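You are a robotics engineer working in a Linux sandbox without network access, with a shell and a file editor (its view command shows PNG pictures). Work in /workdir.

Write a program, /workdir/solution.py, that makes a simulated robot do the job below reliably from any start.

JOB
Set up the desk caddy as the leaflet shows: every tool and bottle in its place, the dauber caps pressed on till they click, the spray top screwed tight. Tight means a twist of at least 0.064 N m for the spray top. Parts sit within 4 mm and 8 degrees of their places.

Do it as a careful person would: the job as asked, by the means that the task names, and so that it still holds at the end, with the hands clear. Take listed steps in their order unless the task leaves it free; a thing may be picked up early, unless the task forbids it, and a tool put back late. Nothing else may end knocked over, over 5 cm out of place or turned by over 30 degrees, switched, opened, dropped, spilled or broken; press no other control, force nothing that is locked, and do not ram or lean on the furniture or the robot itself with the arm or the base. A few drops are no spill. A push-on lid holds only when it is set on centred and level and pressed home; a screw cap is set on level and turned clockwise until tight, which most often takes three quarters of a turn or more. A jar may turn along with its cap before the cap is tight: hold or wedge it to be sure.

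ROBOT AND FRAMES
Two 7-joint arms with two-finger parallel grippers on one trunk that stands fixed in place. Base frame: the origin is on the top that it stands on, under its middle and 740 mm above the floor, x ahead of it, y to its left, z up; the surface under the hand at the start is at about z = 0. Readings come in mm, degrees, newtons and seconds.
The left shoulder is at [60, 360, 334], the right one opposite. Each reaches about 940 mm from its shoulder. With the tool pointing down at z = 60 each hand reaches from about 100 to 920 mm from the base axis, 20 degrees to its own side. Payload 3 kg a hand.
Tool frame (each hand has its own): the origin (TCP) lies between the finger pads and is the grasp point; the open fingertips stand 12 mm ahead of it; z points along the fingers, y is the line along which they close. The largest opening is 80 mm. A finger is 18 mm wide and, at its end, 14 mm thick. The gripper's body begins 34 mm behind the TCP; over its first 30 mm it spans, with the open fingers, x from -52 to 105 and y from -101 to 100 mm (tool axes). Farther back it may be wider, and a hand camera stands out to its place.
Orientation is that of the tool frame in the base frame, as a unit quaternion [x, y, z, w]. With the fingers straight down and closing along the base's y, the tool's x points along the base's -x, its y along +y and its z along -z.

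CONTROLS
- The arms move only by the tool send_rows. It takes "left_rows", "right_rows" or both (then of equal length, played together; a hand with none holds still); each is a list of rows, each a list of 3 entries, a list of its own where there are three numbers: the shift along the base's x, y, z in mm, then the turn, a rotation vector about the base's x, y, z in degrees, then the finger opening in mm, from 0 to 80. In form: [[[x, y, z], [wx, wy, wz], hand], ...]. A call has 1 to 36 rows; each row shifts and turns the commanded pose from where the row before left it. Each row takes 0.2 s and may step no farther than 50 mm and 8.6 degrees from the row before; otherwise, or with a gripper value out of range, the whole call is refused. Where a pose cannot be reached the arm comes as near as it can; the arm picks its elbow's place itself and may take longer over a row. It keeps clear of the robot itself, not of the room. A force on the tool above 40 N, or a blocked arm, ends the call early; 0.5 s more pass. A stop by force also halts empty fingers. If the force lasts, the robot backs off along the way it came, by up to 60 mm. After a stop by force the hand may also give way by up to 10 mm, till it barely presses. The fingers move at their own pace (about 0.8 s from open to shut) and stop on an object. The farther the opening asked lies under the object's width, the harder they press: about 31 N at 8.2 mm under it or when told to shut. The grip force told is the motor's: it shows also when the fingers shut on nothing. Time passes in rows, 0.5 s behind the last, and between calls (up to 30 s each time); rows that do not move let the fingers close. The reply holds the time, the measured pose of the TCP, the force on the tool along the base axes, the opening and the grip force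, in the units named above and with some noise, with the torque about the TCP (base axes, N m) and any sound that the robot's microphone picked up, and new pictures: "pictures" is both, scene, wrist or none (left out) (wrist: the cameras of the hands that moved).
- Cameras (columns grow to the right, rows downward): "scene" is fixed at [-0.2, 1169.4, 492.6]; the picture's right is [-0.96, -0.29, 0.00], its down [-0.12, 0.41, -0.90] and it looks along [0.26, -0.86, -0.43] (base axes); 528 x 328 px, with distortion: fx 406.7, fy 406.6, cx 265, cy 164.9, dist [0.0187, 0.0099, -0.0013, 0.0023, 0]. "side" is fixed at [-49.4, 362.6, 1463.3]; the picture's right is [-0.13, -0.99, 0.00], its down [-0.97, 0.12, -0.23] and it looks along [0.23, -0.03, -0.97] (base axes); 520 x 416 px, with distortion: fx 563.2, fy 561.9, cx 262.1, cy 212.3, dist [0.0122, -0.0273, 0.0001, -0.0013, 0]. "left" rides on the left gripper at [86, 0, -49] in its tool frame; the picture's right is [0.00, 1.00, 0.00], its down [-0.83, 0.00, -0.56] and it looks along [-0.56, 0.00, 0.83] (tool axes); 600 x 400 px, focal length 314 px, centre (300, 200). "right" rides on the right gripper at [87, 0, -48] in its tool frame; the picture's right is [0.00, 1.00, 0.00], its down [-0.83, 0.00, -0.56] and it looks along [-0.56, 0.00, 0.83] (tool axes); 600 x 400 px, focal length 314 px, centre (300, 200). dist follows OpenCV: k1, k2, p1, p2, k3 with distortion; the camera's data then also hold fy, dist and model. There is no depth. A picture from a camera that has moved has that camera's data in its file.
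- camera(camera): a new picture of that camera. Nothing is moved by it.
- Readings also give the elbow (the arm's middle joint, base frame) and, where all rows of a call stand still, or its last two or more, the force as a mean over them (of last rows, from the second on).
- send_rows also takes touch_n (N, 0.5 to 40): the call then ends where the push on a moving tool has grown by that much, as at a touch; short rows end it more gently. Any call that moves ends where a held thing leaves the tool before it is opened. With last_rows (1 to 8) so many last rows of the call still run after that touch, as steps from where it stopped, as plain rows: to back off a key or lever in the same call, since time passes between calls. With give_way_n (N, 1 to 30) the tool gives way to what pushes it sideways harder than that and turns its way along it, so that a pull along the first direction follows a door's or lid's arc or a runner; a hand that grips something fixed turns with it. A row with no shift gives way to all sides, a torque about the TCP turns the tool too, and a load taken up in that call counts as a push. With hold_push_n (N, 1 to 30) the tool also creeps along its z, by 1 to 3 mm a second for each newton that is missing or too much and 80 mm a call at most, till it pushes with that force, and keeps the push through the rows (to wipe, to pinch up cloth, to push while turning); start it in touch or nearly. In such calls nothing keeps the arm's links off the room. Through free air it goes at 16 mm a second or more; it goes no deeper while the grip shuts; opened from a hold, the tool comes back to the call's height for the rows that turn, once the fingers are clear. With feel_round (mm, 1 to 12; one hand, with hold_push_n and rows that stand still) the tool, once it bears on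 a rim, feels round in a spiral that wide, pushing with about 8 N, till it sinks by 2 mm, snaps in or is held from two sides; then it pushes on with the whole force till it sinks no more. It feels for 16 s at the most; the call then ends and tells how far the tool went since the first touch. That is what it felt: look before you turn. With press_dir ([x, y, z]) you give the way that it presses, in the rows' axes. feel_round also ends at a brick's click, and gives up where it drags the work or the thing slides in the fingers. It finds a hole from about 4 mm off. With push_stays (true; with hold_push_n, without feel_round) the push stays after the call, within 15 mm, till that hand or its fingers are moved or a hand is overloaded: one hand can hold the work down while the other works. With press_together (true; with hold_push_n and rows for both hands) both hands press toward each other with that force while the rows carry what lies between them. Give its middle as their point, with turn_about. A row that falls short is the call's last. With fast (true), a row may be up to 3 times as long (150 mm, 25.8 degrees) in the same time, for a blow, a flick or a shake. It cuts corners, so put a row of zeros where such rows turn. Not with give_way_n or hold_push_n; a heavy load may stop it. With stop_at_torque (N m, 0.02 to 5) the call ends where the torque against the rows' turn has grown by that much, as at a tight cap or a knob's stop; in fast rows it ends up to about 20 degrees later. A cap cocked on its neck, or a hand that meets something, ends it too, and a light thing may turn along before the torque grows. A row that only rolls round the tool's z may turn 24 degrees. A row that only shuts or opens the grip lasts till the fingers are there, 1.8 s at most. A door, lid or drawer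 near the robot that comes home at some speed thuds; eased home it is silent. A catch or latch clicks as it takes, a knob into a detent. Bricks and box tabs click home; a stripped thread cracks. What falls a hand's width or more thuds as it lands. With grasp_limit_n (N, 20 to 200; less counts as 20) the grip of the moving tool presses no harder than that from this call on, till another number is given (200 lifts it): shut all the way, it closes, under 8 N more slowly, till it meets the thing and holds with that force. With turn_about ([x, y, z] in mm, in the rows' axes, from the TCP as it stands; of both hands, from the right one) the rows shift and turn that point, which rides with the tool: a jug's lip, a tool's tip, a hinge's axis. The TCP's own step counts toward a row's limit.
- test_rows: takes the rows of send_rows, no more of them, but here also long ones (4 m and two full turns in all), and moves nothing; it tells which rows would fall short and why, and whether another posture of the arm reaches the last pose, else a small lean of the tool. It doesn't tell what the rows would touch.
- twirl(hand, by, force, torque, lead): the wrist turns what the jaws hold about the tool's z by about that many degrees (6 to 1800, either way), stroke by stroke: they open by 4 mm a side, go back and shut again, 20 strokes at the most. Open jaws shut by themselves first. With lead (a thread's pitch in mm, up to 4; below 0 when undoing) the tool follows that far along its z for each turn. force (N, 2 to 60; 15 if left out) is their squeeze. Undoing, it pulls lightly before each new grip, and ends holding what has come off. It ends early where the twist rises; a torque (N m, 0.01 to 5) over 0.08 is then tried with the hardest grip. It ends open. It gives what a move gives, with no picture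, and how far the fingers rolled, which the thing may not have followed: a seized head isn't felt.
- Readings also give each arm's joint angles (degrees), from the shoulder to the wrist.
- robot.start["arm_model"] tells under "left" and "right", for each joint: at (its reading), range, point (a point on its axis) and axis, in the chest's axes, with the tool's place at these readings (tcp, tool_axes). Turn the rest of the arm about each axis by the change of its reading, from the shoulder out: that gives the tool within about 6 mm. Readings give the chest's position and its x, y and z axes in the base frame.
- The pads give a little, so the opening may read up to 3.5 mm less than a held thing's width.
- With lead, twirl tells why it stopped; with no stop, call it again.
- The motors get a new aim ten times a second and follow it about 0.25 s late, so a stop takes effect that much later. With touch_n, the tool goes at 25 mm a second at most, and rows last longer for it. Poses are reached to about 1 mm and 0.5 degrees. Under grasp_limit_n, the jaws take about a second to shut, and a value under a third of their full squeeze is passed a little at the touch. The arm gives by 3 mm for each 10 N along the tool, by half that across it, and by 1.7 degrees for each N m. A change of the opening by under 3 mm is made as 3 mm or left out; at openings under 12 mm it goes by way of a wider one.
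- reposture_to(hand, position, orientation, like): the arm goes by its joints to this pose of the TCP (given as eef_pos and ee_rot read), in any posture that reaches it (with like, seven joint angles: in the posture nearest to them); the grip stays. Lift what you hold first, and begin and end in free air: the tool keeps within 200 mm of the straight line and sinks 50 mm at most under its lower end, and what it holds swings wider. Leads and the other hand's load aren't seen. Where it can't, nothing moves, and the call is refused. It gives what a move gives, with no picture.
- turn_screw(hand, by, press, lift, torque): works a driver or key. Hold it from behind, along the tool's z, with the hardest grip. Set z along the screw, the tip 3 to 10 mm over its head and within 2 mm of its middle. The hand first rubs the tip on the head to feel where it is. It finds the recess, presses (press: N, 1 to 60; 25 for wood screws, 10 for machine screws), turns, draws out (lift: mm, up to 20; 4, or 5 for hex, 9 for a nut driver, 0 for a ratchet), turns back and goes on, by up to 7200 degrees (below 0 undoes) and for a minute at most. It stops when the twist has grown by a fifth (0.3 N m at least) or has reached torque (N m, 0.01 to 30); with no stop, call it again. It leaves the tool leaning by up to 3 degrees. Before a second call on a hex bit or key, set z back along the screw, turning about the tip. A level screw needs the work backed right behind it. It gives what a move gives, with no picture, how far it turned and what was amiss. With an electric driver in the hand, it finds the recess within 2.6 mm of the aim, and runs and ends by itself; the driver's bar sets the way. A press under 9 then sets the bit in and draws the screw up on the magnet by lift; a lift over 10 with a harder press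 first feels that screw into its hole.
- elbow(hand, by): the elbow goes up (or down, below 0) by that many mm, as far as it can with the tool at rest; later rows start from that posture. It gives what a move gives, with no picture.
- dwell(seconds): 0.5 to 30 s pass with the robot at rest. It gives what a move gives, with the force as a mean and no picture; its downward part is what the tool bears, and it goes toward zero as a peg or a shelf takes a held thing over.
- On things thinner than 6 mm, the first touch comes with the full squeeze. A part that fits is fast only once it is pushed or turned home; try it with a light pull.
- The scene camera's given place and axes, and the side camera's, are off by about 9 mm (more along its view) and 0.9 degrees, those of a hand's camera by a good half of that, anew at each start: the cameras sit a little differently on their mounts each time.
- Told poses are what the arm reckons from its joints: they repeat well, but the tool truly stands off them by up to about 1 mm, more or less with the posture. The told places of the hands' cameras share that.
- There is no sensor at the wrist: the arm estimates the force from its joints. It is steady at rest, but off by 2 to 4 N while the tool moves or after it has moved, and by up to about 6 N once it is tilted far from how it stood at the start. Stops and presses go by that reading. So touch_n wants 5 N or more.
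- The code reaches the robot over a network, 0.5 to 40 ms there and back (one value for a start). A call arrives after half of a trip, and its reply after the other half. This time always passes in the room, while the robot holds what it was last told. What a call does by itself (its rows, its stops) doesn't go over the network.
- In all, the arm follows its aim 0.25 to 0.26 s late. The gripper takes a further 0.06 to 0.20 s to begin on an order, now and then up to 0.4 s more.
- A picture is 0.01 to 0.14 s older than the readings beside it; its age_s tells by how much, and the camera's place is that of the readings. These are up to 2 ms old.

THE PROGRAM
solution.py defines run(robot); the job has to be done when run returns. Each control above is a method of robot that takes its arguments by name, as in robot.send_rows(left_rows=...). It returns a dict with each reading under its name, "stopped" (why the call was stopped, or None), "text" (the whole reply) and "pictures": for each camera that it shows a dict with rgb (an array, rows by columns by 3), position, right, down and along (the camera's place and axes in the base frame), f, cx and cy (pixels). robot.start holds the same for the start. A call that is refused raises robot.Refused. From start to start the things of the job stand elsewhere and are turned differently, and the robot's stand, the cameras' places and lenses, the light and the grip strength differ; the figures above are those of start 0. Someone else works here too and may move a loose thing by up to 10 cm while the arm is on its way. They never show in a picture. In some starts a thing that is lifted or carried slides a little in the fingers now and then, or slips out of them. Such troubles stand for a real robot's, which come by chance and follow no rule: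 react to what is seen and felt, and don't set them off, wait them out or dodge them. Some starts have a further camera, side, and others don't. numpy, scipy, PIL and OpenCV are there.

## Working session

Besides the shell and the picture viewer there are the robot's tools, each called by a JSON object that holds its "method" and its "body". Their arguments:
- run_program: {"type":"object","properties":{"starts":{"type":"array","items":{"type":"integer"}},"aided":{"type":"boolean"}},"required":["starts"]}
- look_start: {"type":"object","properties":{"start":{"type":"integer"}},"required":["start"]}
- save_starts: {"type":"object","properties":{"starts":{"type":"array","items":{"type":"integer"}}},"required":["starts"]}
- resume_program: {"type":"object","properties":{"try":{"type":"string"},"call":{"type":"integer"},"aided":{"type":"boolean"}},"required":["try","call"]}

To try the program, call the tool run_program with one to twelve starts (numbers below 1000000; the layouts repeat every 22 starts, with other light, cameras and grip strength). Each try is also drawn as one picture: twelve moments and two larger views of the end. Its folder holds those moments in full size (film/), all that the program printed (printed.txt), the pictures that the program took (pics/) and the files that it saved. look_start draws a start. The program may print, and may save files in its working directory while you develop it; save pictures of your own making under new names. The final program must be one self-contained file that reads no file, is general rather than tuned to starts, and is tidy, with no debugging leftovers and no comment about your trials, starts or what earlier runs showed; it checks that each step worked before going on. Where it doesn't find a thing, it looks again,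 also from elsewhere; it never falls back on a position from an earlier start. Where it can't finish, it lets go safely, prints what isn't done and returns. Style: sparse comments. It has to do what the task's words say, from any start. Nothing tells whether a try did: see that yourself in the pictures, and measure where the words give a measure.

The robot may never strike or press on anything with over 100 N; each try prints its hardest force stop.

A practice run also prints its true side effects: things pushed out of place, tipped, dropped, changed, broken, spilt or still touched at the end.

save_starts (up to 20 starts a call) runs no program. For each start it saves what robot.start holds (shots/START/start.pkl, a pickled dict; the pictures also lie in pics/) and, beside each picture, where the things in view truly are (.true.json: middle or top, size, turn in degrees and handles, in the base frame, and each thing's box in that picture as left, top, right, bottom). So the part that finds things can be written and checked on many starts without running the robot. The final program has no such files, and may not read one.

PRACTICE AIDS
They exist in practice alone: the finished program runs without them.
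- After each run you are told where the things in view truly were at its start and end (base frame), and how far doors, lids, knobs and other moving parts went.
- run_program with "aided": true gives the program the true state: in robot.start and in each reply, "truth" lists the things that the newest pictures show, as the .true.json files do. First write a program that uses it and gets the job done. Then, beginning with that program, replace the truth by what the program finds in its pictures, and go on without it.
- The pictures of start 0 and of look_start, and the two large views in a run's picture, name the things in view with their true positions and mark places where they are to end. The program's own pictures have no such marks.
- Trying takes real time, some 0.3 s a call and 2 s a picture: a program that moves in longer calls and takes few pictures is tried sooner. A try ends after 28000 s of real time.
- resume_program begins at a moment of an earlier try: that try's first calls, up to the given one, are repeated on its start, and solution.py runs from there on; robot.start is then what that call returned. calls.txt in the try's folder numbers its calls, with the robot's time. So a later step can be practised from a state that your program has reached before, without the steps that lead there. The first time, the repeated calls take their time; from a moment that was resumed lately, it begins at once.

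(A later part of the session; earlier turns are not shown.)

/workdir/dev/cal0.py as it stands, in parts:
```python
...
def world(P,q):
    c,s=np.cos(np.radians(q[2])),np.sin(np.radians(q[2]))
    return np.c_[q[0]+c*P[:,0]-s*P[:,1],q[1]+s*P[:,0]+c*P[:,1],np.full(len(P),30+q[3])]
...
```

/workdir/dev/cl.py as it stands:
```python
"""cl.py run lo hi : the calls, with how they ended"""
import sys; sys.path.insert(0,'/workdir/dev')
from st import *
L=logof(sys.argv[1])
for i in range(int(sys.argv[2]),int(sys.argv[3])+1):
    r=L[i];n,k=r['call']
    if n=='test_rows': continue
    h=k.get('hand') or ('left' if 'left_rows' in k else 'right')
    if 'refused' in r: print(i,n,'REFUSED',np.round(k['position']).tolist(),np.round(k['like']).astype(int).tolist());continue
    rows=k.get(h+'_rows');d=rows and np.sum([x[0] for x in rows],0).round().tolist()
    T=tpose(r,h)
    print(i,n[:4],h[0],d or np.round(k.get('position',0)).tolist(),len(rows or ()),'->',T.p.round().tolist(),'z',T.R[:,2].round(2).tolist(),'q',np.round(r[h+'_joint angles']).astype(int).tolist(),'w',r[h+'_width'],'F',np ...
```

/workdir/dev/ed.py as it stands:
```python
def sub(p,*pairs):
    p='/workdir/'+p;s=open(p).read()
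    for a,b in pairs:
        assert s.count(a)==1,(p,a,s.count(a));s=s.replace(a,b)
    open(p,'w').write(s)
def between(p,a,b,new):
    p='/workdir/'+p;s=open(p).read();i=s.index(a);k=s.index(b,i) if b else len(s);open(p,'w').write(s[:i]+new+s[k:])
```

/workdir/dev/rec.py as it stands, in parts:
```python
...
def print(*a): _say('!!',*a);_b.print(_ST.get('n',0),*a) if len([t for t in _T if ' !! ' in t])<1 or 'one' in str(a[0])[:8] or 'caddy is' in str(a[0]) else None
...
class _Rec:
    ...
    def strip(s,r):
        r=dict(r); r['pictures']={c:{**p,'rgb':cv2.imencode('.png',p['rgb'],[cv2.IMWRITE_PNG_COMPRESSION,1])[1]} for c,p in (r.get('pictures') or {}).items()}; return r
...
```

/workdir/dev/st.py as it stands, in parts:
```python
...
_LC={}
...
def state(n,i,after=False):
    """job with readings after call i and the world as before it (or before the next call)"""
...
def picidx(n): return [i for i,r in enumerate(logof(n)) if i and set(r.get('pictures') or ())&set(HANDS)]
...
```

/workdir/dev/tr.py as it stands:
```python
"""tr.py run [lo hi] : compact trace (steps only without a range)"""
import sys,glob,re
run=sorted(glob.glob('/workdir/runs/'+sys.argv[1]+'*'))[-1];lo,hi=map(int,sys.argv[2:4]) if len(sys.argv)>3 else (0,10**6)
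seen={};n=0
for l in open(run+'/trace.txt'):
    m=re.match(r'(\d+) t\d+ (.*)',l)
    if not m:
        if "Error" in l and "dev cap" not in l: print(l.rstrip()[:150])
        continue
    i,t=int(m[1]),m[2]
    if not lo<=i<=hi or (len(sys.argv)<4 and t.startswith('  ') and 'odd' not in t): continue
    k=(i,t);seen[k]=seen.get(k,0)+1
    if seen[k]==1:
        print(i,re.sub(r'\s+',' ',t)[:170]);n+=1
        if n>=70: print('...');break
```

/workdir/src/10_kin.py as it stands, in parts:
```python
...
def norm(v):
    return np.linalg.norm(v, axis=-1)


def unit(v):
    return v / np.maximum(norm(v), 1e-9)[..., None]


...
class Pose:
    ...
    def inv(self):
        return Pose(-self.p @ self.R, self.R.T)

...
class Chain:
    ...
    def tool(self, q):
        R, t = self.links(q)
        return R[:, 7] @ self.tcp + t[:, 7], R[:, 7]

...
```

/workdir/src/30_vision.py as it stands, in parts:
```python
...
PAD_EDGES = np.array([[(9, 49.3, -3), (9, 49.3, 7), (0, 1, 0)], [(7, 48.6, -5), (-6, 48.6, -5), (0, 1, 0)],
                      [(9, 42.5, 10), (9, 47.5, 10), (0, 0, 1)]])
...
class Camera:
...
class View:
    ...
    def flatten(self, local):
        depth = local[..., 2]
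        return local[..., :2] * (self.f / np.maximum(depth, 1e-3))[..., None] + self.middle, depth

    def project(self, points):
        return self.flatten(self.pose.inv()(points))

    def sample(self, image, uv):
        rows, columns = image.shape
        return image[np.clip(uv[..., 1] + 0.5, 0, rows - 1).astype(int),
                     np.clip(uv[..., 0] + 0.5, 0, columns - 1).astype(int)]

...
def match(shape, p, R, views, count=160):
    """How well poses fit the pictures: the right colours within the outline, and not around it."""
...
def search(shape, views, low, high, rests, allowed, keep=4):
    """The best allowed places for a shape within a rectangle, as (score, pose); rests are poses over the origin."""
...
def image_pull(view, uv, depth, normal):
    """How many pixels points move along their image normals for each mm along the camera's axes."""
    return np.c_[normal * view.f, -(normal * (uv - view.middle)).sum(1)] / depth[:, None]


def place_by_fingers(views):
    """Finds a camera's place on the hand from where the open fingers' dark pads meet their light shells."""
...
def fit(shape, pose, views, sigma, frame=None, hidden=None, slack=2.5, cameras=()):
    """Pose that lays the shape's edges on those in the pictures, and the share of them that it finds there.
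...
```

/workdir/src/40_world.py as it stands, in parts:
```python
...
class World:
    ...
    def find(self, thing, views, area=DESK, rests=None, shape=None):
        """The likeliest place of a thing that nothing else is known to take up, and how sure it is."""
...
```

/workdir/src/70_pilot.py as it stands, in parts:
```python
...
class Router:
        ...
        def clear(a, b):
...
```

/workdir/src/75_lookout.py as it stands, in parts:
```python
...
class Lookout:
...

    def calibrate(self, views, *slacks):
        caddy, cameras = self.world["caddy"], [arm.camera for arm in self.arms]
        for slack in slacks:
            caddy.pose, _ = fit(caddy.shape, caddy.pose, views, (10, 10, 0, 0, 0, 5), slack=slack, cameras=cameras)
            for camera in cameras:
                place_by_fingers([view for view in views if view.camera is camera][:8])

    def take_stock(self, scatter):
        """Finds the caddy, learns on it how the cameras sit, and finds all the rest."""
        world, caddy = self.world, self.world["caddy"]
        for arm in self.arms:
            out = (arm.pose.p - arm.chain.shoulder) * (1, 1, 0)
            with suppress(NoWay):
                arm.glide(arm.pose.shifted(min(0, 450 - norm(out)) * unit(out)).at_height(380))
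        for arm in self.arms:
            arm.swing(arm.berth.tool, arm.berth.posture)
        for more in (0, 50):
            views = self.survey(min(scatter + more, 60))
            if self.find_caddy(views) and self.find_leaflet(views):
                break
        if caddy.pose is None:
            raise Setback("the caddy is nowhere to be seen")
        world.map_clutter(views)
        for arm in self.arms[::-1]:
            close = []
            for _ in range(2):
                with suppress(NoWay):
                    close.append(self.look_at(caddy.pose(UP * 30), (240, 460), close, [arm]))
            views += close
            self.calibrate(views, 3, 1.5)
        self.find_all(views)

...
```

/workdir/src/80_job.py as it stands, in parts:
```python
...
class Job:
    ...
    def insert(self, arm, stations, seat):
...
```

View /workdir/view/a.png

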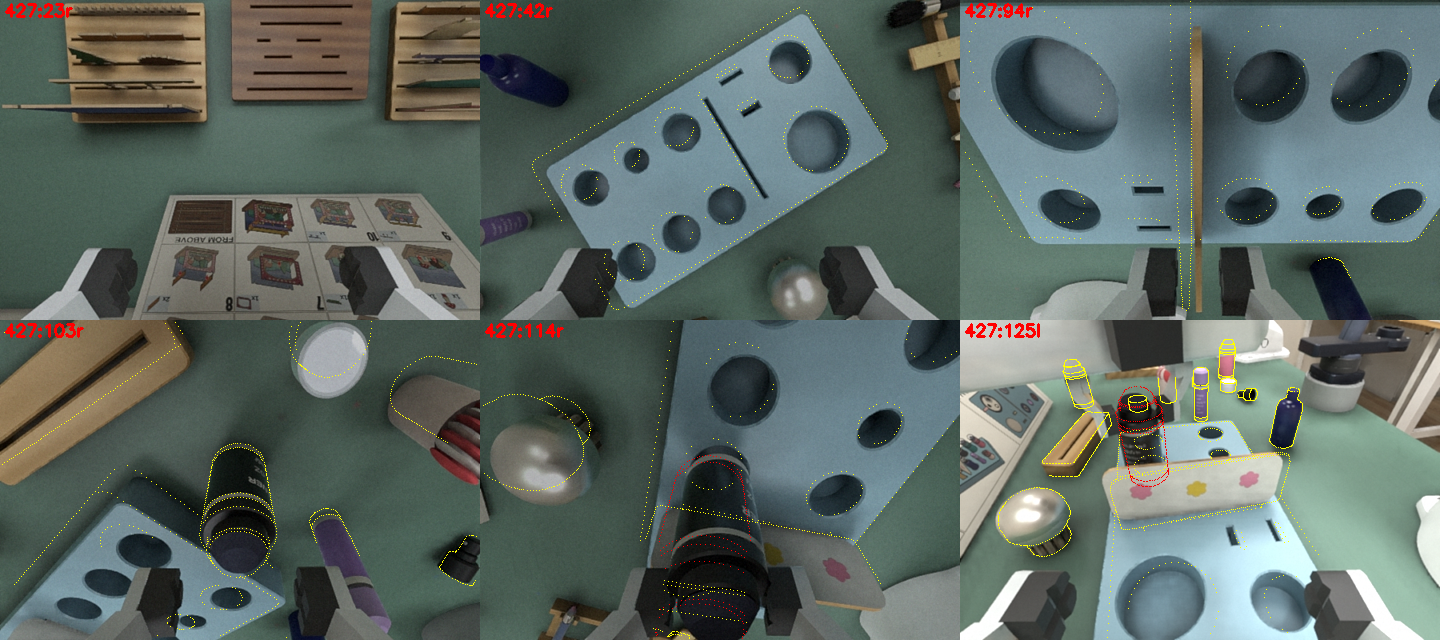

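```bash
cd /workdir && sed -n '/^def outline/,$p' src/30_vision.py; python - <<'E'
import glob,re
for d in sorted(glob.glob('runs/04[0345]_start*')):
    c=[l for l in open(d+'/trace.txt') if 'calibrate' in l]
    if c: print(d[-3:],re.sub(r'[\[\],]|calibrate',' ',c[-1].split('calibrate')[1].split(']]')[0]),end=' |' )
E
```

```text
def outline(shape, pose, view, hidden=None):
    """The edges of a shape that a view shows: points, their outward image normals, and the colours on both sides."""
    P, T, n1, n2, c1, c2, bulging = shape.edges
    ray = unit(pose.inv()(view.pose.p) - P)
    f1, f2 = (n1 * ray).sum(1), (n2 * ray).sum(1)
    painted, up = c1 != c2, pose.R[2]
    c1, c2 = as_seen(c1, f1, n1 @ up, ray @ up), as_seen(c2, f2, n2 @ up, ray @ up)
    limb = bulging & (f1 * f2 < 0)
    crease = (np.minimum(f1, f2) > 0.15) & (painted | ((n1 * n2).sum(1) < 0.6))
    k = np.flatnonzero((limb | crease) & (abs((T * ray).sum(1)) < 0.97))
    path = P[k, None] + ray[k, None] * np.geomspace(1.5, 2 * shape.reach, 14)[:, None]
    k = k[~shape.holds(path, -0.25).any(1)]
    if hidden:
        k = k[~hidden(pose(P[k]), view.pose.p)]
    P, T, ray, n1, n2, limb = P[k], T[k], ray[k], n1[k], n2[k], limb[k]
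    across = unit(np.cross(T, ray))
    away = np.where(limb[:, None], n1 + n2, (n2 - n1) * np.where(bulging[k], 1, -1)[:, None])
    flat = norm(away) < 1e-3
    away[flat] = UP
    across *= np.where((across * away).sum(1) < 0, -1, 1)[:, None]
    first = ~limb | (f1[k] > 0)
    inner = np.where(first, c1[k], c2[k])
    outer = np.where(limb, np.where(first, c2[k], c1[k]), c2[k])
    outer[limb & (outer != COLOUR["shade"])] = -1
    uv = view.project(pose(P))[0]
    along = unit(view.project(pose(P + 0.1 * T))[0] - uv)
    normal = along[:, ::-1] * (-1, 1)
    normal *= np.sign(((view.project(pose(P + 0.1 * across))[0] - uv) * normal).sum(1))[:, None]
    shown = (view.codes(uv + 4 * normal) != BLIND) & (view.codes(uv - 4 * normal) != BLIND)
    return pose(P)[shown], normal[shown], inner[shown], outer[shown]


def find_edges(view, uv, normal, inner, outer, reach):
    """Offset along each normal to the likeliest edge within reach pixels, and its clarity."""
    s = np.arange(-np.ceil(reach) - 3, np.ceil(reach) + 3.1, 0.5)
    line = uv[:, None] + s[:, None] * normal[:, None]
    profile = 0
    for side in (-1.2, 0, 1.2):
        at = (line + side * normal[:, None, ::-1] * (-1, 1)).astype(np.float32)
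        profile = profile + cv2.remap(view.rgb, at[..., 0], at[..., 1], cv2.INTER_LINEAR).astype(np.float32) / 3
    profile = ndimage.gaussian_filter1d(profile, 1.2, axis=1)
    slope = profile[:, 7:-5] - profile[:, 5:-7]
    slope = norm(slope - 0.6 * slope.mean(2, keepdims=True)) / np.sqrt(profile[:, 6:-6].mean(2) + 30)
    code = view.codes(line)
    own = LENIENT[code, inner[:, None]]
    beyond = np.where((outer >= 0)[:, None], LENIENT[code, outer[:, None]], 1 - own)
    clarity = slope / (slope + 0.6) * (0.3 + 0.7 * own[:, 1:-11]) * (0.3 + 0.7 * beyond[:, 11:-1])
    s = s[6:-6]
    peak = np.zeros_like(slope, bool)
    peak[:, 1:-1] = (slope[:, 1:-1] >= slope[:, :-2]) & (slope[:, 1:-1] > slope[:, 2:]) & (slope[:, 1:-1] > 0.2)
    k = np.clip((peak * clarity * np.exp(-0.7 * (s / reach) ** 2)).argmax(1), 1, len(s) - 2)
    i = np.arange(len(k))
    before, top, after = slope[i, k - 1], slope[i, k], slope[i, k + 1]
    return s[k] + 0.25 * (before - after) / np.minimum(before - 2 * top + after, -1e-6), (peak * clarity)[i, k]


def image_pull(view, uv, depth, normal):
    """How many pixels points move along their image normals for each mm along the camera's axes."""
    return np.c_[normal * view.f, -(normal * (uv - view.middle)).sum(1)] / depth[:, None]


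def place_by_fingers(views):
    """Finds a camera's place on the hand from where the open fingers' dark pads meet their light shells."""
    grey = np.median([view.rgb.mean(2) for view in views], 0).astype(np.float32)
    view, s = views[0], np.arange(-30, 30.1, 0.25)
    for _ in range(3):
        A, b = [], []
        for start, end, lighter in (*PAD_EDGES, *PAD_EDGES * (1, -1, 1)):
            uv, depth = view.project(view.tool(np.linspace(start, end, 15)))
            normal = unit(uv[-1] - uv[0])[::-1] * (-1, 1)
            normal *= np.sign(normal @ (view.project(view.tool(start + lighter))[0] - uv[0]))
            shown = uv[:, 1] < len(grey) - 4
            if shown.sum() < 6:
                continue
            uv, depth = uv[shown], depth[shown]
            at = (uv[:, None] + s[:, None] * normal).astype(np.float32)
            profile = cv2.remap(grey, at[..., 0], at[..., 1], cv2.INTER_LINEAR, borderMode=cv2.BORDER_REPLICATE).mean(0)
            slope = ndimage.gaussian_filter1d(profile, 4, order=1)
            weight = np.maximum(slope - 0.7 * slope.max(), 0)
            A.append(image_pull(view, uv, depth, np.tile(normal, (len(uv), 1))).mean(0))
            b.append(weight @ s / (weight.sum() + 1e-9))
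        view.camera.error = view.camera.error @ Pose(-np.linalg.lstsq(A, b, rcond=None)[0])
    view.camera.doubt = (0.02, 0.02, 0.02, 0.5, 0.5, 0.5)


def fit(shape, pose, views, sigma, frame=None, hidden=None, slack=2.5, cameras=()):
    """Pose that lays the shape's edges on those in the pictures, and the share of them that it finds there.

    sigma: how far it may be off, along and about the axes of frame; slack: the first error allowed for, in mm.
    The mounting errors of the given cameras are fitted along with it."""
    frame = frame or Pose(pose(shape.centre))
    local, errors = frame.inv() @ pose, [camera.error for camera in cameras]
    prior = 1 / np.maximum(np.concatenate([sigma, *(camera.doubt for camera in cameras)]), 1e-4) ** 2
    x, support = np.zeros(len(prior)), 0.0
    for level in np.geomspace(slack, 0.4, 3 + int(slack > 1.6) + int(slack > 5)):
        A, b, w, reaches = [], [], [], []
        for view in views:
            P, normal, inner, outer = outline(shape, pose, view, hidden)
            if len(P) < 6:
                continue
            uv, depth = view.project(P)
            reach = max(2.0, level * view.f / np.median(depth) + 1)
            offset, clarity = find_edges(view, uv, normal, inner, outer, reach)
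            g = image_pull(view, uv, depth, normal)
            pull = g @ view.pose.R.T @ frame.R
            rows = [pull, np.radians(np.cross((P - frame.p) @ frame.R - x[:3], pull))]
            for camera in cameras:
                rows += [v * (camera is view.camera) for v in (-g, -np.radians(np.cross(view.pose.inv()(P), g)))]
            A.append(np.hstack(rows))
            b.append(offset)
            w.append(clarity)
            reaches.append(np.full(len(P), reach))
        if not A:
            break
        A, b, w, reaches = (np.concatenate(v) for v in (A, b, w, reaches))
        step = np.zeros(len(x))
        for share in (0.8, 0.5, 0.35, 0.3, 0.3):
            heed = 0.6 * w / (1 + ((b - A @ step) / (share * reaches)) ** 2) ** 2
            step = np.linalg.solve(A.T @ (heed[:, None] * A) + np.diag(prior), A.T @ (heed * b) - prior * x)
        x += step
        pose = frame.nudged(x) @ local
        for k, camera in enumerate(cameras):
            camera.error = errors[k].nudged(x[6 + 6 * k:])
        support = np.mean((abs(b - A @ step) < 1.2) & (w > 0.08))
    return pose, support
354    0.2  -1.6  -11.3  -0.1  -0.3  0.1    -6.2  -6.6  -8.0  -0.0  -0.4  0.1 |355    5.9  3.5  1.1  -0.2  -0.3  0.4    3.3  -0.2  -4.1  0.1  -0.2  0.5 |357    -1.1  1.4  -11.1  -0.1  0.3  0.2    -0.0  -2.5  6.9  0.6  0.3  0.0 |358    -2.1  0.6  -7.9  0.2  0.2  0.1    -4.4  -8.9  6.3  -0.5  0.2  -0.4 |359    1.9  -0.3  2.7  0.3  0.2  0.9    0.6  -0.6  -5.5  -0.2  0.3  -0.0 |366    3.5  3.2  2.4  -0.1  -0.8  0.0    -4.9  -1.1  -0.4  0.4  -0.0  0.1 |368    1.2  0.4  -1.1  -0.4  0.5  0.1    -0.3  2.9  -0.9  -0.4  -0.5  -0.3 |372    -5.7  0.4  4.4  -0.1  -0.3  -0.3    9.6  -4.0  5.7  -0.4  -0.1  0.4 |373    0.3  -0.1  0.5  -0.6  -0.0  0.5    0.4  0.7  -11.1  -0.3  0.2  0.2 |374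    -3.4  -3.8  -0.1  0.8  -0.4  0.1    3.5  -2.5  6.8  0.1  -0.6  0.1 |375    0.7  -4.1  -6.4  -0.7  -0.1  -0.1    -3.9  1.0  -6.1  -0.0  -0.2  -0.2 |376    0.9  1.9  13.1  0.2  0.6  0.3    -5.4  1.0  -10.1  0.1  0.3  -0.2 |378    -3.5  3.4  -3.3  -0.1  0.5  0.2    -1.2  -1.9  -1.6  0.4  -0.1  0.3 |382    -3.2  3.7  12.8  -0.1  -0.1  -0.1    -2.3  0.8  16.6  0.4  -0.1  -0.3 |383    -4.8  -1.5  3.4  0.2  -0.0  -0.1    -0.7  -3.5  0.4  0.2  -0.0  0.2 |384    1.1  2.1  0.9  -0.2  -0.0  0.2    -4.2  1.6  6.4  0.4  -0.5  0.1 |385    0.8  0.1  -2.6  0.1  0.2  0.5    0.5  2.6  11.5  0.2  0.8  0.2 |386    -4.1  0.3  10.5  -0.3  -0.0  -0.0    -3.1  6.2  -2.2  -0.0  -0.1  0.1 |387    -2.7  -0.4  4.1  0.1  0.3  0.3    -0.8  2.9  3.1  0.7  -0.4  0.3 |389    2.4  2.1  14.5  -0.5  -0.2  0.4    -0.7  -1.7  -9.0  -0.1  0.3  0.4 |391    0.1  -6.9  -2.1  -0.7  -0.2  -0.0    0.7  0.2  1.5  -0.0  0.2  0.3 |392    2.9  1.7  -0.3  0.3  -0.1  -0.2    -1.0  -6.6  8.7  0.3  0.1  0.3 |393    0.5  3.1  -5.0  -0.3  0.1  -0.2    -2.4  5.3  7.0  0.4  -0.3  -0.2 |396    -2.5  -0.9  -10.9  -0.7  -0.4  0.3    6.3  -1.0  6.9  0.3  0.4  0.6 |397    -2.5  1.4  -5.3  -0.1  -0.9  -0.2    -0.4  0.0  -1.6  0.3  0.1  0.0 |399    -1.1  2.3  13.1  -0.2  0.1  0.1    2.5  5.4  5.6  -0.2  -0.5  -0.0 |400    2.0  1.9  -1.5  -0.3  -0.1  -0.4    -2.7  -2.3  7.2  0.1  0.4  -0.6 |401    -1.4  -2.2  -0.5  0.2  0.2  -0.1    -1.9  -1.8  1.4  0.7  0.0  0.1 |402    1.8  -4.2  -9.3  0.0  0.2  0.1    6.8  -0.2  -7.1  -0.1  0.3  -0.0 |403    2.3  -1.3  -8.5  0.4  -0.2  -0.2    -0.9  -2.8  -2.6  -0.3  0.1  0.3 |406    -4.7  -1.9  4.3  0.3  -0.4  0.1    -3.2  0.1  -2.8  0.2  -0.0  0.3 |410    2.6  -2.5  -0.7  0.0  0.2  0.1    0.0  -3.8  7.0  -0.2  -0.3  -0.2 |412    -1.6  -0.9  11.4  0.2  -0.2  -0.1    -5.5  2.0  3.0  -0.5  0.2  0.0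 |416    -0.9  -0.3  -0.8  -0.2  -0.9  0.1    3.5  2.0  -4.5  -0.4  -0.1  -0.2 |417    -0.4  -1.3  -0.1  0.3  -0.7  0.5    -3.7  1.2  4.8  0.4  0.4  -0.0 |410    2.4  -2.9  -0.6  -0.0  0.3  0.1    -0.2  -3.3  6.7  -0.1  -0.3  -0.2 |420    -2.3  -6.1  11.6  -0.1  -0.1  0.1    -0.9  -0.2  -0.9  -0.3  0.0  0.0 |426    3.3  0.4  8.1  -0.3  -0.3  0.2    0.3  2.9  -6.3  -0.2  0.2  0.3 |427    3.1  1.1  13.6  -0.5  0.2  0.1    4.9  8.5  11.0  1.3  0.4  -0.5 |429    2.9  -0.9  12.8  0.3  -0.6  0.0    1.1  7.6  3.0  -0.6  -0.3  0.5 |430    -3.3  1.3  -1.0  0.2  -0.1  -0.4    2.6  -2.6  2.1  -0.4  -0.4  0.2 |431    0.2  2.6  -2.5  0.1  -0.1  0.0    -9.8  2.0  -2.5  -0.2  0.1  -0.6 |433    -3.4  2.2  -3.1  0.0  -0.3  0.4    -4.6  2.6  11.1  0.2  -0.4  -0.6 |435    -2.2  -2.3  2.7  0.2  0.3  -0.0    -6.8  1.3  6.3  0.3  -0.1  0.4 |436    -2.6  0.1  -0.3  0.1  0.3  0.1    -0.6  -1.2  1.9  -0.3  0.1  0.3 |437    -0.6  -4.1  2.9  -0.3  0.4  0.2    -5.8  -0.2  -4.3  0.2  -0.1  -0.5 |438    1.5  -1.9  3.5  -0.1  -0.2  0.4    3.6  -4.7  -8.3  -0.0  0.0  -0.0 |
```

```bash
cd /workdir && cat > dev/t_cal.py <<'E'
import sys; sys.path.insert(0,'/workdir/dev')
from st import *
ims=[]
for n,h in [a.split(':') for a in sys.argv[1:]]:
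    j=state(n,75,True);V=[v for v in [state(n,i,True) for i in picidx(n) if i<=38] if v.arm.name[0]==h]
    V=[v.view for v in V][:8];cam=[a for a in j.arms if a.name[0]==h][0].camera
    im=np.median([v.rgb[...,::-1] for v in V],0).astype(np.uint8);sc=2
    im=cv2.resize(im,None,fx=sc,fy=sc,interpolation=cv2.INTER_CUBIC)
    for c,col in ((Camera(),(0,0,255)),(cam,(0,255,255))):
        v=V[0];v.camera=c
        for s,e,_ in (*PAD_EDGES,*PAD_EDGES*(1,-1,1)):
            uv=((v.project(v.tool(np.array([s,e])))[0]+.5)*sc).astype(int);cv2.line(im,tuple(uv[0].tolist()),tuple(uv[1].tolist()),col,1)
    ims.append(im[500:])
cv2.imwrite('/workdir/view/a.png',np.vstack(ims))
E
python dev/t_cal.py 045_start427:r 045_start427:l 045_start429:r
```

```text
(no output)
```

View /workdir/view/a.png

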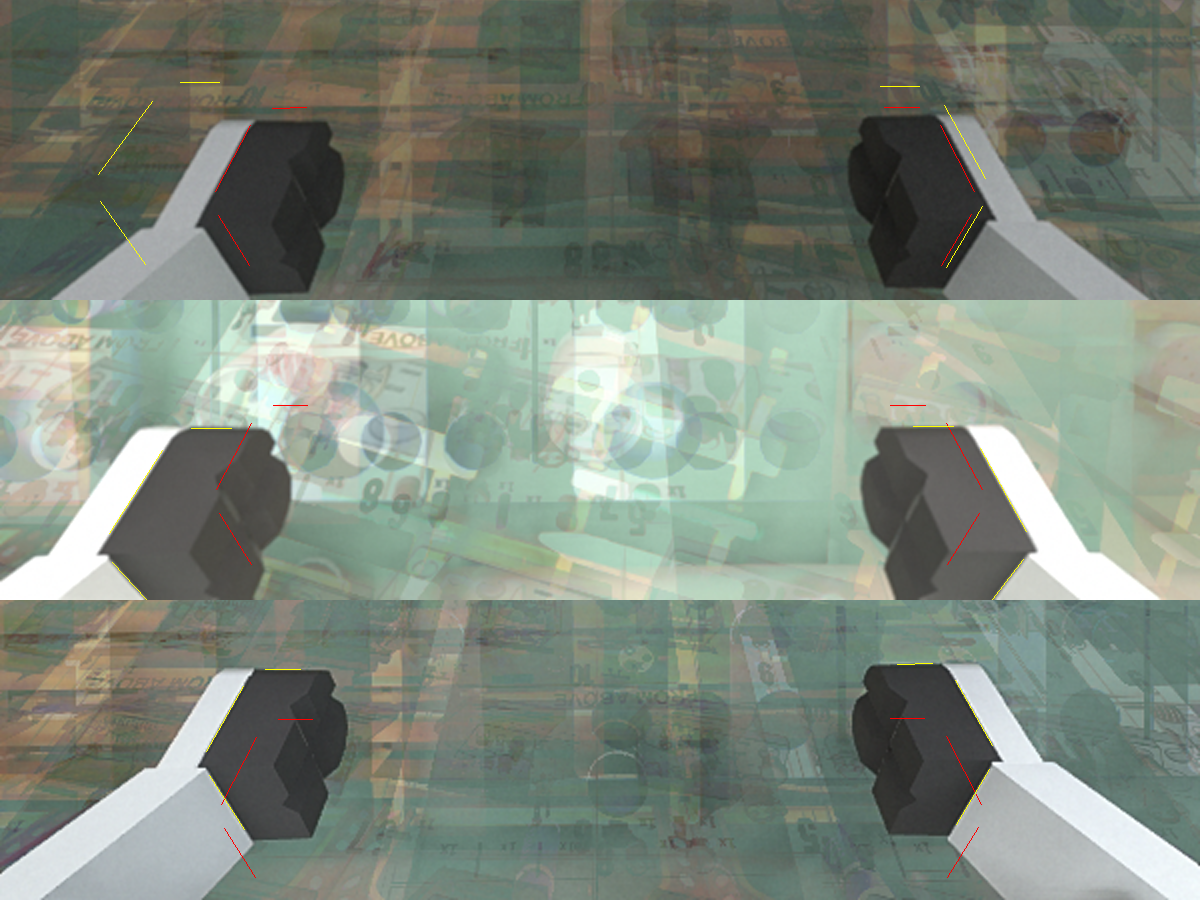

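```bash
cd /workdir && python - <<'E'
import sys; sys.path.insert(0,'dev')
from ed import *
between('src/30_vision.py','def place_by_fingers(views):','def fit(shape','''def place_by_fingers(views):
    """Finds a camera's place on the hand from where the open fingers' dark pads meet their light shells."""
    grey = np.median([view.rgb.mean(2) for view in views], 0).astype(np.float32)
    view, s, edges = views[0], np.arange(-8, 8.1, 0.25), (*PAD_EDGES, *PAD_EDGES * (1, -1, 1))
    seen = np.array([[view.tool(np.linspace(start, end, 3) + side * lighter) for start, end, lighter in edges]
                     for side in (-1.2, 1.2)]).reshape(2, -1, 3)
    shifts = np.mgrid[-18:18.1, -18:18.1, -33:33.1:1.5].reshape(3, -1).T
    uv = view.flatten((view.told.inv()(seen)[:, None] - shifts[:, None]) @ view.camera.error.R)[0]
    dark, light = view.sample(np.log(cv2.GaussianBlur(grey, (0, 0), 1.5) + 10), uv)
    view.camera.error = Pose(shifts[np.minimum(light - dark, 0.9).sum(1).argmax()], view.camera.error.R)
    for _ in range(3):
        A, b = [], []
        for start, end, lighter in edges:
            uv, depth = view.project(view.tool(np.linspace(start, end, 15)))
            normal = unit(uv[-1] - uv[0])[::-1] * (-1, 1)
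            normal *= np.sign(normal @ (view.project(view.tool(start + lighter))[0] - uv[0]))
            shown = uv[:, 1] < len(grey) - 4
            if shown.sum() < 6:
                continue
            uv, depth = uv[shown], depth[shown]
            at = (uv[:, None] + s[:, None] * normal).astype(np.float32)
            profile = cv2.remap(grey, at[..., 0], at[..., 1], cv2.INTER_LINEAR, borderMode=cv2.BORDER_REPLICATE).mean(0)
            slope = ndimage.gaussian_filter1d(profile, 4, order=1)
            weight = np.maximum(slope - 0.7 * slope.max(), 0)
            A.append(image_pull(view, uv, depth, np.tile(normal, (len(uv), 1))).mean(0))
            b.append(weight @ s / (weight.sum() + 1e-9))
        view.camera.error = view.camera.error @ Pose(-np.linalg.lstsq(A, b, rcond=None)[0])


''')
E
grep -n "def between" -A8 dev/ed.py; grep -n "doubt\b" src/*.py; cat > dev/t_cal2.py <<'E'
import sys; sys.path.insert(0,'/workdir/dev')
from st import *
import st
for d in sorted(glob.glob('/workdir/runs/04[0345]_start*')):
    n=d.split('/')[-1];st._LC.clear();j=state(n,75,True);S=[state(n,i,True) for i in picidx(n) if i<=38];out=[]
    for a in j.arms:
        V=[s.view for s in S if s.arm.name==a.name][:8]
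        for R in (a.camera.error.R,np.eye(3)):
            c=Camera();c.error=Pose(R=R)
            for v in V: v.camera=c
            t=time.time();place_by_fingers(V);t=time.time()-t
            out.append(norm(c.error.p-a.camera.error.p))
        if out[-2]>0.4: print('  ',n,a.name,c.error.p,a.camera.error.p)
    print(n[-3:],np.round(out,1),end=';',flush=True)
print(t)
E
python dev/t_cal2.py
```

```text
6:def between(p,a,b,new):
7-    p='/workdir/'+p;s=open(p).read();i=s.index(a);k=s.index(b,i) if b else len(s);open(p,'w').write(s[:i]+new+s[k:])
src/30_vision.py:40:        self.error, self.doubt, self.tables = Pose(), (4, 4, 10, 0.5, 0.5, 0.5), []
src/30_vision.py:290:    prior = 1 / np.maximum(np.concatenate([sigma, *(camera.doubt for camera in cameras)]), 1e-4) ** 2Traceback (most recent call last):
  File "/workdir/dev/t_cal2.py", line 5, in <module>
    n=d.split('/')[-1];st._LC.clear();j=state(n,75,True);S=[state(n,i,True) for i in picidx(n) if i<=38];out=[]
                                        ~~~~~^^^^^^^^^^^
  File "/workdir/dev/st.py", line 14, in state
    L=logof(n);r=_R();r.start=L[0];j=Job(r);rd=j.arms[0].readings
  File "/workdir/dev/st.py", line 10, in logof
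    _LC[n]=pickle.loads(b''.join(open(p,'rb').read() for p in sorted(_g.glob(rundir(n)+'/log*.part'))+_g.glob(rundir(n)+'/log.pkl')))
           ~~~~~~~~~~~~^^^^^^^^^^^^^^^^^^^^^^^^^^^^^^^^^^^^^^^^^^^^^^^^^^^^^^^^^^^^^^^^^^^^^^^^^^^^^^^^^^^^^^^^^^^^^^^^^^^^^^^^^^^^^^
EOFError: Ran out of input
```

```bash
cd /workdir && python - <<'E'
import sys; sys.path.insert(0,'dev')
from ed import *
sub('src/30_vision.py',("self.error, self.doubt, self.tables = Pose(), (4, 4, 10, 0.5, 0.5, 0.5), []","self.error, self.tables = Pose(), []"),
("np.concatenate([sigma, *(camera.doubt for camera in cameras)])","np.r_[sigma, (0.02, 0.02, 0.02, 0.5, 0.5, 0.5) * len(cameras)]"),
("The mounting errors of the given cameras are fitted along with it.","The way that the given cameras are turned on their mounts is fitted along with it."))
sub('src/75_lookout.py',("""    def calibrate(self, views, *slacks):
        caddy, cameras = self.world["caddy"], [arm.camera for arm in self.arms]
        for slack in slacks:
            caddy.pose, _ = fit(caddy.shape, caddy.pose, views, (10, 10, 0, 0, 0, 5), slack=slack, cameras=cameras)
            for camera in cameras:
                place_by_fingers([view for view in views if view.camera is camera][:8])
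""","""    def place_cameras(self, views):
        for arm in self.arms:
            if own := [view for view in views if view.camera is arm.camera]:
                place_by_fingers(own[:8])

    def calibrate(self, views, *slacks):
        caddy, cameras = self.world["caddy"], [arm.camera for arm in self.arms]
        for slack in slacks:
            caddy.pose, _ = fit(caddy.shape, caddy.pose, views, (10, 10, 0, 0, 0, 5), slack=slack, cameras=cameras)
            self.place_cameras(views)
"""),("""        world, caddy = self.world, self.world["caddy"]
        caddy.pose, sure = world.find(caddy, views)
""","""        world, caddy = self.world, self.world["caddy"]
        self.place_cameras(views)
        caddy.pose, sure = world.find(caddy, views)
"""))
sub('dev/t_cal2.py',("    n=d.split('/')[-1];","    if not glob.glob(d+'/log*'): continue\n    n=d.split('/')[-1];"))
E
OMP_NUM_THREADS=1 python dev/t_cal2.py
```

```text
Traceback (most recent call last):
  File "/workdir/dev/t_cal2.py", line 6, in <module>
    n=d.split('/')[-1];st._LC.clear();j=state(n,75,True);S=[state(n,i,True) for i in picidx(n) if i<=38];out=[]
                                        ~~~~~^^^^^^^^^^^
  File "/workdir/dev/st.py", line 25, in state
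    p=(L[i].get('pictures') or {}).get(a.name)
       ~^^^
IndexError: list index out of range
```

```bash
cd /workdir && sed -i "s/    n=d.split('\/')\[-1\];st._LC.clear();j=state(n,75,True)/    n=d.split('\/')[-1];st._LC.clear()\n    if len(logof(n))<80: continue\n    j=state(n,75,True)/" dev/t_cal2.py && OMP_NUM_THREADS=1 python dev/t_cal2.py 2>&1 | tail -20
```

```text
376 [0.  0.9 0.  0.8];378 [0.  0.9 0.  0.8];382 [0.  0.3 0.  0.6];383 [0.  0.4 0.  0.3];384 [0.  0.3 0.  1.2];385 [0.  0.2 0.  1.5];386 [0.  0.5 0.  0.3];387 [0.  0.5 0.  1.6];389 [0.  0.9 0.  0.5];391 [0.  1.3 0.  0.2];392 [0.  0.5 0.  0.5];393 [0.  0.6 0.  0.8];396 [0.  1.8 0.  0.7];397 [0.  1.7 0.  0.5];399 [0.  0.4 0.  1. ];400 [0.  0.6 0.  1.2];401 [0.  0.6 0.  1.2];402 [0.  0.4 0.  0.8];403 [0.  0.8 0.  0.6];406 [0.  1.  0.  0.5];410 [0.  0.4 0.  0.6];412 [0.  0.3 0.  0.8];416 [0.  1.9 0.  0.7];417 [0.  1.8 0.  1. ];410 [0.  0.4 0.  0.5];420 [0.  0.3 0.  0.5];426 [0.  0.9 0.  0.5];   045_start427 right [-0.  -0.7  2.4] [ 4.9  8.5 11. ]
427 [ 0.   0.7 13.4 13.5];429 [0.  1.1 0.  1.2];430 [0.  0.4 0.  1.1];431 [0.  0.4 0.  0.6];433 [0.  0.8 0.  0.5];435 [0.  0.6 0.  0.6];436 [0.  0.5 0.  0.5];437 [0.  0.7 0.  0.4];438 [0.  0.8 0.  0.1];0.1302356719970703
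```

```bash
cd /workdir && python dev/tr.py 045_start410 60 100 | cut -c1-135 | grep -v "feel False\|find [bcdfhmrtp]\|find s[ce]\|find spri" | head -40; python dev/tr.py 045_start410 395 412 | cut -c1-135 | tail -8; python dev/sv.py 3 1.6/420 045_start410:76-100:spray
```

```text
62  travel right [ 204. -755. 380.] c0.0 q[-68, -24, -1, 137, -1, 68, 1]
64  travel left [357. 335. 193.] c0.3 q[-32, -10, 32, 150, 13, 74, 5]
67  travel left [401. 380. 167.] c3.3 q[-1, -10, -6, 156, 11, 50, -156]
68  calibrate [[2.4, -2.9, -0.6, -0.0, 0.3, 0.1], [-0.2, -3.3, 6.7, -0.1, -0.3, -0.2]][312.2 326.3 -0. ] y-89.2 t0
68  find spray top [188. 354.6 15. ] y10.1 t105 0.61
68 set_aside spray top
68 take spray top left s15 b101 y35 c40.9 at [188. 354.6 15. ] y10.1 t105
78  travel left [200. 339. 46.] c40.9 q[45, 29, -51, 163, -130, -26, -56]
79  sight spray top [-1.2 -0.6 0. ] -0.8 0.59
82 !! spray top: the left hand shut to 0 mm, not 25
83 take spray top left s15 b101 y32 c41.6 at [187.1 354.1 15. ] y9.3 t105
88  travel left [201. 339. 45.] c41.6 q[46, 29, -52, 163, -128, -26, -59]
89  sight spray top [ 0.2 -2.8 0. ] 2.5 0.02
89  find spray top [159.5 355.3 15. ] y-84.4 t105 0.24
89  find spray top [195.3 233.4 0. ] y0.0 t0 0.19
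89  find spray top [241.9 343.6 45. ] y-113.9 t105 0.21
89  find spray top [215.1 344.7 30. ] y0.0 t0 0.19
89  find spray top [221. 343.7 35. ] y-113.8 t105 0.24
89  find spray top [226. 260.6 20. ] y0.0 t0 0.14
89  find spray top [182.8 224.2 29. ] y129.3 t105 0.18
89  find spray top [199. 236.4 14. ] y-0.0 t0 0.19
89  find spray top [147.7 380.6 21. ] y-10.1 t105 0.28
89  find spray top [216.2 251.5 6. ] y0.0 t0 0.26
89 !! spray top: it isn't where it was
90 seek spray top
99  travel left [198. 157. 159.] c2.6 q[66, 15, 6, 141, -20, 96, -7]
411  find dome brush [432.7 70.1 16.9] y-6.6 t72 0.48
411  find dome brush None 0.00
411  find dome brush [458.1 78.6 20. ] y-0.0 t0 0.12
411  find dome brush [511. 90.2 36.9] y-107.4 t72 0.28
411  find dome brush [469. 89. 14.] y-0.0 t0 0.08
411  find dome brush [496.5 96.6 30.9] y115.6 t72 0.30
411  find dome brush [504.4 111.6 6. ] y-0.0 t0 0.22
411  find dome brush [521.4 97. 22.9] y-138.3 t72 0.28
```

View /workdir/view/a.png

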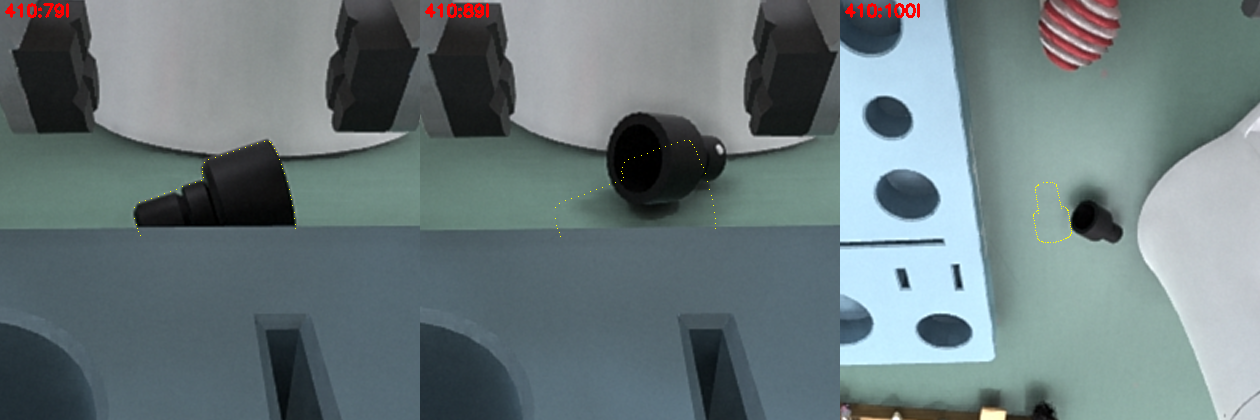

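```bash
cd /workdir && python dev/tr.py 045_start410 100 135 | cut -c1-135 | grep -v "feel False" | grep -v "find.* 0\.[012]" | head -24; python dev/cl.py 045_start410 79 84 | cut -c1-200; grep -h "set_aside spray" -A3 runs/04*/trace.txt | grep "take\|shove" | cut -c1-110
```

```text
102  travel left [275. 363. 217.] c7.9 q[26, -16, -34, 154, 1, 89, 12]
103  sight spray top [-0.2 -1. 0. ] 1.7 0.00
103  find spray top [147.6 346.7 15. ] y105.1 t105 0.34
103  find spray top [163.9 347.3 0. ] y-0.0 t0 0.34
103  find spray top [202.2 543.7 45. ] y179.4 t105 0.39
103  find spray top [203.1 558.8 30. ] y-0.0 t0 0.34
103  find spray top [199.7 557.7 20. ] y-0.0 t0 0.30
103  find spray top [162.5 345.7 6. ] y0.0 t0 0.31
103  seek [202.2 543.7 45. ] y179.4 t105
103 take divider right s68 b0 y0 c3.0 at [440.3 179.6 4. ] y-98.6 t0
108  travel left [204. 755. 380.] c0.0 q[-68, -24, -2, 137, -1, 68, 1]
111  travel right [441. 180. 104.] c0.0 q[16, 48, 45, 99, -42, 52, -2]
112  sight divider [ 0.2 -0.9 0. ] 0.1 0.60
116  hold [ 0. -0.1 0. ] [0.1 0. 0.2] like 0.79 own w 3.0 
116 insert divider right s68 b-0 y-180 c2.3
121  travel left [-303. 570. 381.] c0.0 q[-142, -25, -7, 136, -3, 68, 3]
123  travel right [311. 346. 122.] c3.1 q[49, 55, 32, 72, -30, 60, 83]
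125  travel left [162. 619. 193.] c5.1 q[-113, 19, 19, 137, 30, 104, 17]
135  travel left [394. 503. 202.] c4.0 q[-132, 32, 101, 145, -16, 65, -130]
79 send l [0, 0, 0] 2 -> [200.0, 339.0, 46.0] z [-0.31, 0.0, -0.95] q [45, 29, -51, 163, -130, -26, -56] w 46.0 F [0, 0, -2] 
81 send l [-1.0, -1.0, -23.0] 7 -> [199.0, 339.0, 23.0] z [-0.31, -0.0, -0.95] q [36, 31, -43, 163, -123, -22, -65] w 46.0 F [1, 0, 0] 
82 send l [0, 0, 0] 1 -> [199.0, 339.0, 23.0] z [-0.31, -0.0, -0.95] q [36, 31, -43, 163, -123, -22, -65] w 0.0 F [1, 0, 0] 
83 send l [0.0, 0.0, 20.0] 2 -> [199.0, 339.0, 43.0] z [-0.31, -0.0, -0.95] q [43, 29, -50, 163, -129, -26, -58] w 0.0 F [0, -1, -3] 
64 t112 take spray top left s7 b103 y84 c36.1 at [442.4 -30.4  15. ] y-176.6 t105
61 t119 take spray top left s15 b99 y45 c41.6 at [188.5 355.1  15. ] y10.9 t105
89 t211 take dome brush right s38 b0 y0 c0.7 at [189.2 139.2   0. ] y-0.0 t0
64 t121 take cup left s62 b0 y0 c0.0 at [457.5  56.6  -0. ] y-136.8 t0
64 t123 take spray top left s3 b138 y90 c17.9 at [547.2  43.9  15. ] y104.9 t105
62 t128 take spray top left s15 b-102 y-16 c25.1 at [186.2 265.3  15. ] y-49.5 t105
60 t117 take spray top left s14 b105 y-184 c23.7 at [189.9 461.7  15. ] y-149.9 t105
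91 t195 take dome brush right s38 b0 y0 c0.7 at [188.4 139.3   0. ] y0.0 t0
66 t109 take spray top left s5 b104 y85 c35.5 at [441.7 -30.5  15. ] y-175.4 t105
68 t118 take spray top left s17 b96 y52 c40.6 at [188.1 354.6  15. ] y10.5 t105
68 t121 take spray top left s15 b101 y35 c40.9 at [188.  354.6  15. ] y10.1 t105
64 t107 take spray top right s6 b-106 y-89 c19.1 at [455.8 -55.3  15. ] y162.5 t105
64 t111 take spray top left s4 b136 y-270 c17.7 at [546.6  42.9  15. ] y106.3 t105
67 t119 take spray top left s14 b-105 y-16 c25.6 at [186.8 266.4  15. ] y-49.3 t105
68 t120 take spray top left s14 b105 y-177 c23.7 at [190.1 461.   15. ] y-150.4 t105
```

```bash
cd /workdir && grep -c "" /dev/null; grep -H " shove" runs/0[34]*/trace.txt | cut -c1-120 | head; python - <<'E'
import glob,re
for d in sorted(glob.glob('runs/0[34]*_start*')):
    try: T=[l for l in open(d+'/trace.txt') if re.match(r'\d+ t\d+ \S',l)]
    except: continue
    for k,l in enumerate(T[:-2]):
        m=re.search(r'take (.*?) (left|right) s\S+ b(\S+) .* c([\d.]+) at (\[.*\])',l)
        if m and m[1] in('spray top','first cap','second cap','third cap') and k and ('set_aside' in T[k-1] or 'abandon' in T[k+1]) and float(m[4])>15: print(d[5:],m[1],m[2],m[4],m[5],'->',T[k+1].split(None,2)[2][:50].strip())
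E
```

```text
0
runs/031_start221/trace.txt:157 t275 shove third cap right [-21. -77.   0.]
runs/034_start286/trace.txt:188 t393 shove third cap left [-40.  69.   0.]
runs/034_start286/trace.txt:209 t421 shove third cap left [-104.   60.    0.]
runs/034_start286/trace.txt:268 t516 shove third cap left [-104.   60.    0.]
runs/034_start286/trace.txt:288 t561 shove third cap left [-104.   60.    0.]
runs/034_start286/trace.txt:308 t604 shove third cap left [-104.   60.    0.]
runs/034_start286/trace.txt:328 t646 shove third cap left [-104.   60.    0.]
runs/034_start286/trace.txt:348 t688 shove third cap left [-104.   60.    0.]
runs/034_start286/trace.txt:368 t735 shove third cap left [-104.   60.    0.]
runs/034_start286/trace.txt:388 t777 shove third cap left [-104.   60.    0.]
031_start225 spray top left 32.4 [443.9 -30.2  15. ] -> refused reposture_to it found no way there; nothin
036_start294 spray top left 16.0 [455.6 -55.2  15. ] -> abandon spray top
036_start300 spray top left 28.7 [188.  355.7  15. ] -> abandon spray top
036_start304 spray top left 20.7 [186.7 266.   15. ] -> abandon spray top
036_start305 spray top left 19.6 [190.2 462.   15. ] -> abandon spray top
036_start309 first cap left 20.5 [182.6 311.5   0. ] -> !! first cap: the left hand finds no way there
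037_start330 third cap left 23.8 [158.7 444.9   0. ] -> abandon third cap
038_start335 spray top left 18.0 [442.5 -31.6  15. ] -> abandon spray top
038_start344 spray top left 26.1 [189.3 355.9  15. ] -> !! spray top: the left hand shut to 0 mm, not 25
038_start352 first cap left 23.8 [159.3 444.1   0. ] -> abandon first cap
038_start353 third cap left 27.9 [183.  310.4   0. ] -> abandon third cap
040_start357 spray top left 36.1 [442.4 -30.4  15. ] -> abandon spray top
040_start366 spray top left 41.6 [188.5 355.1  15. ] -> abandon spray top
040_start374 first cap left 31.8 [159.  444.4   0. ] -> abandon first cap
040_start375 third cap left 33.2 [183.1 311.8   0. ] -> abandon third cap
043_start391 spray top left 17.9 [547.2  43.9  15. ] -> abandon spray top
043_start392 spray top left 25.1 [186.2 265.3  15. ] -> abandon spray top
043_start393 spray top left 23.7 [189.9 461.7  15. ] -> abandon spray top
044_start396 second cap left 33.2 [158.  445.4   0. ] -> abandon second cap
044_start397 first cap left 33.3 [182.8 311.    0. ] -> !! first cap: the left hand finds no way there
044_start397 first cap left 38.8 [182.8 311.    0. ] -> abandon first cap
044_start401 spray top left 35.5 [441.7 -30.5  15. ] -> abandon spray top
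044_start410 spray top left 40.6 [188.1 354.6  15. ] -> !! spray top: it isn't where it was
044_start410 spray top left 47.3 [184.  353.7  15. ] -> abandon spray top
045_start410 spray top left 40.9 [188.  354.6  15. ] -> !! spray top: the left hand shut to 0 mm, not 25
045_start426 spray top right 19.1 [455.8 -55.3  15. ] -> abandon spray top
045_start435 spray top left 17.7 [546.6  42.9  15. ] -> abandon spray top
045_start436 spray top left 25.6 [186.8 266.4  15. ] -> abandon spray top
045_start437 spray top left 23.7 [190.1 461.   15. ] -> abandon spray top
```

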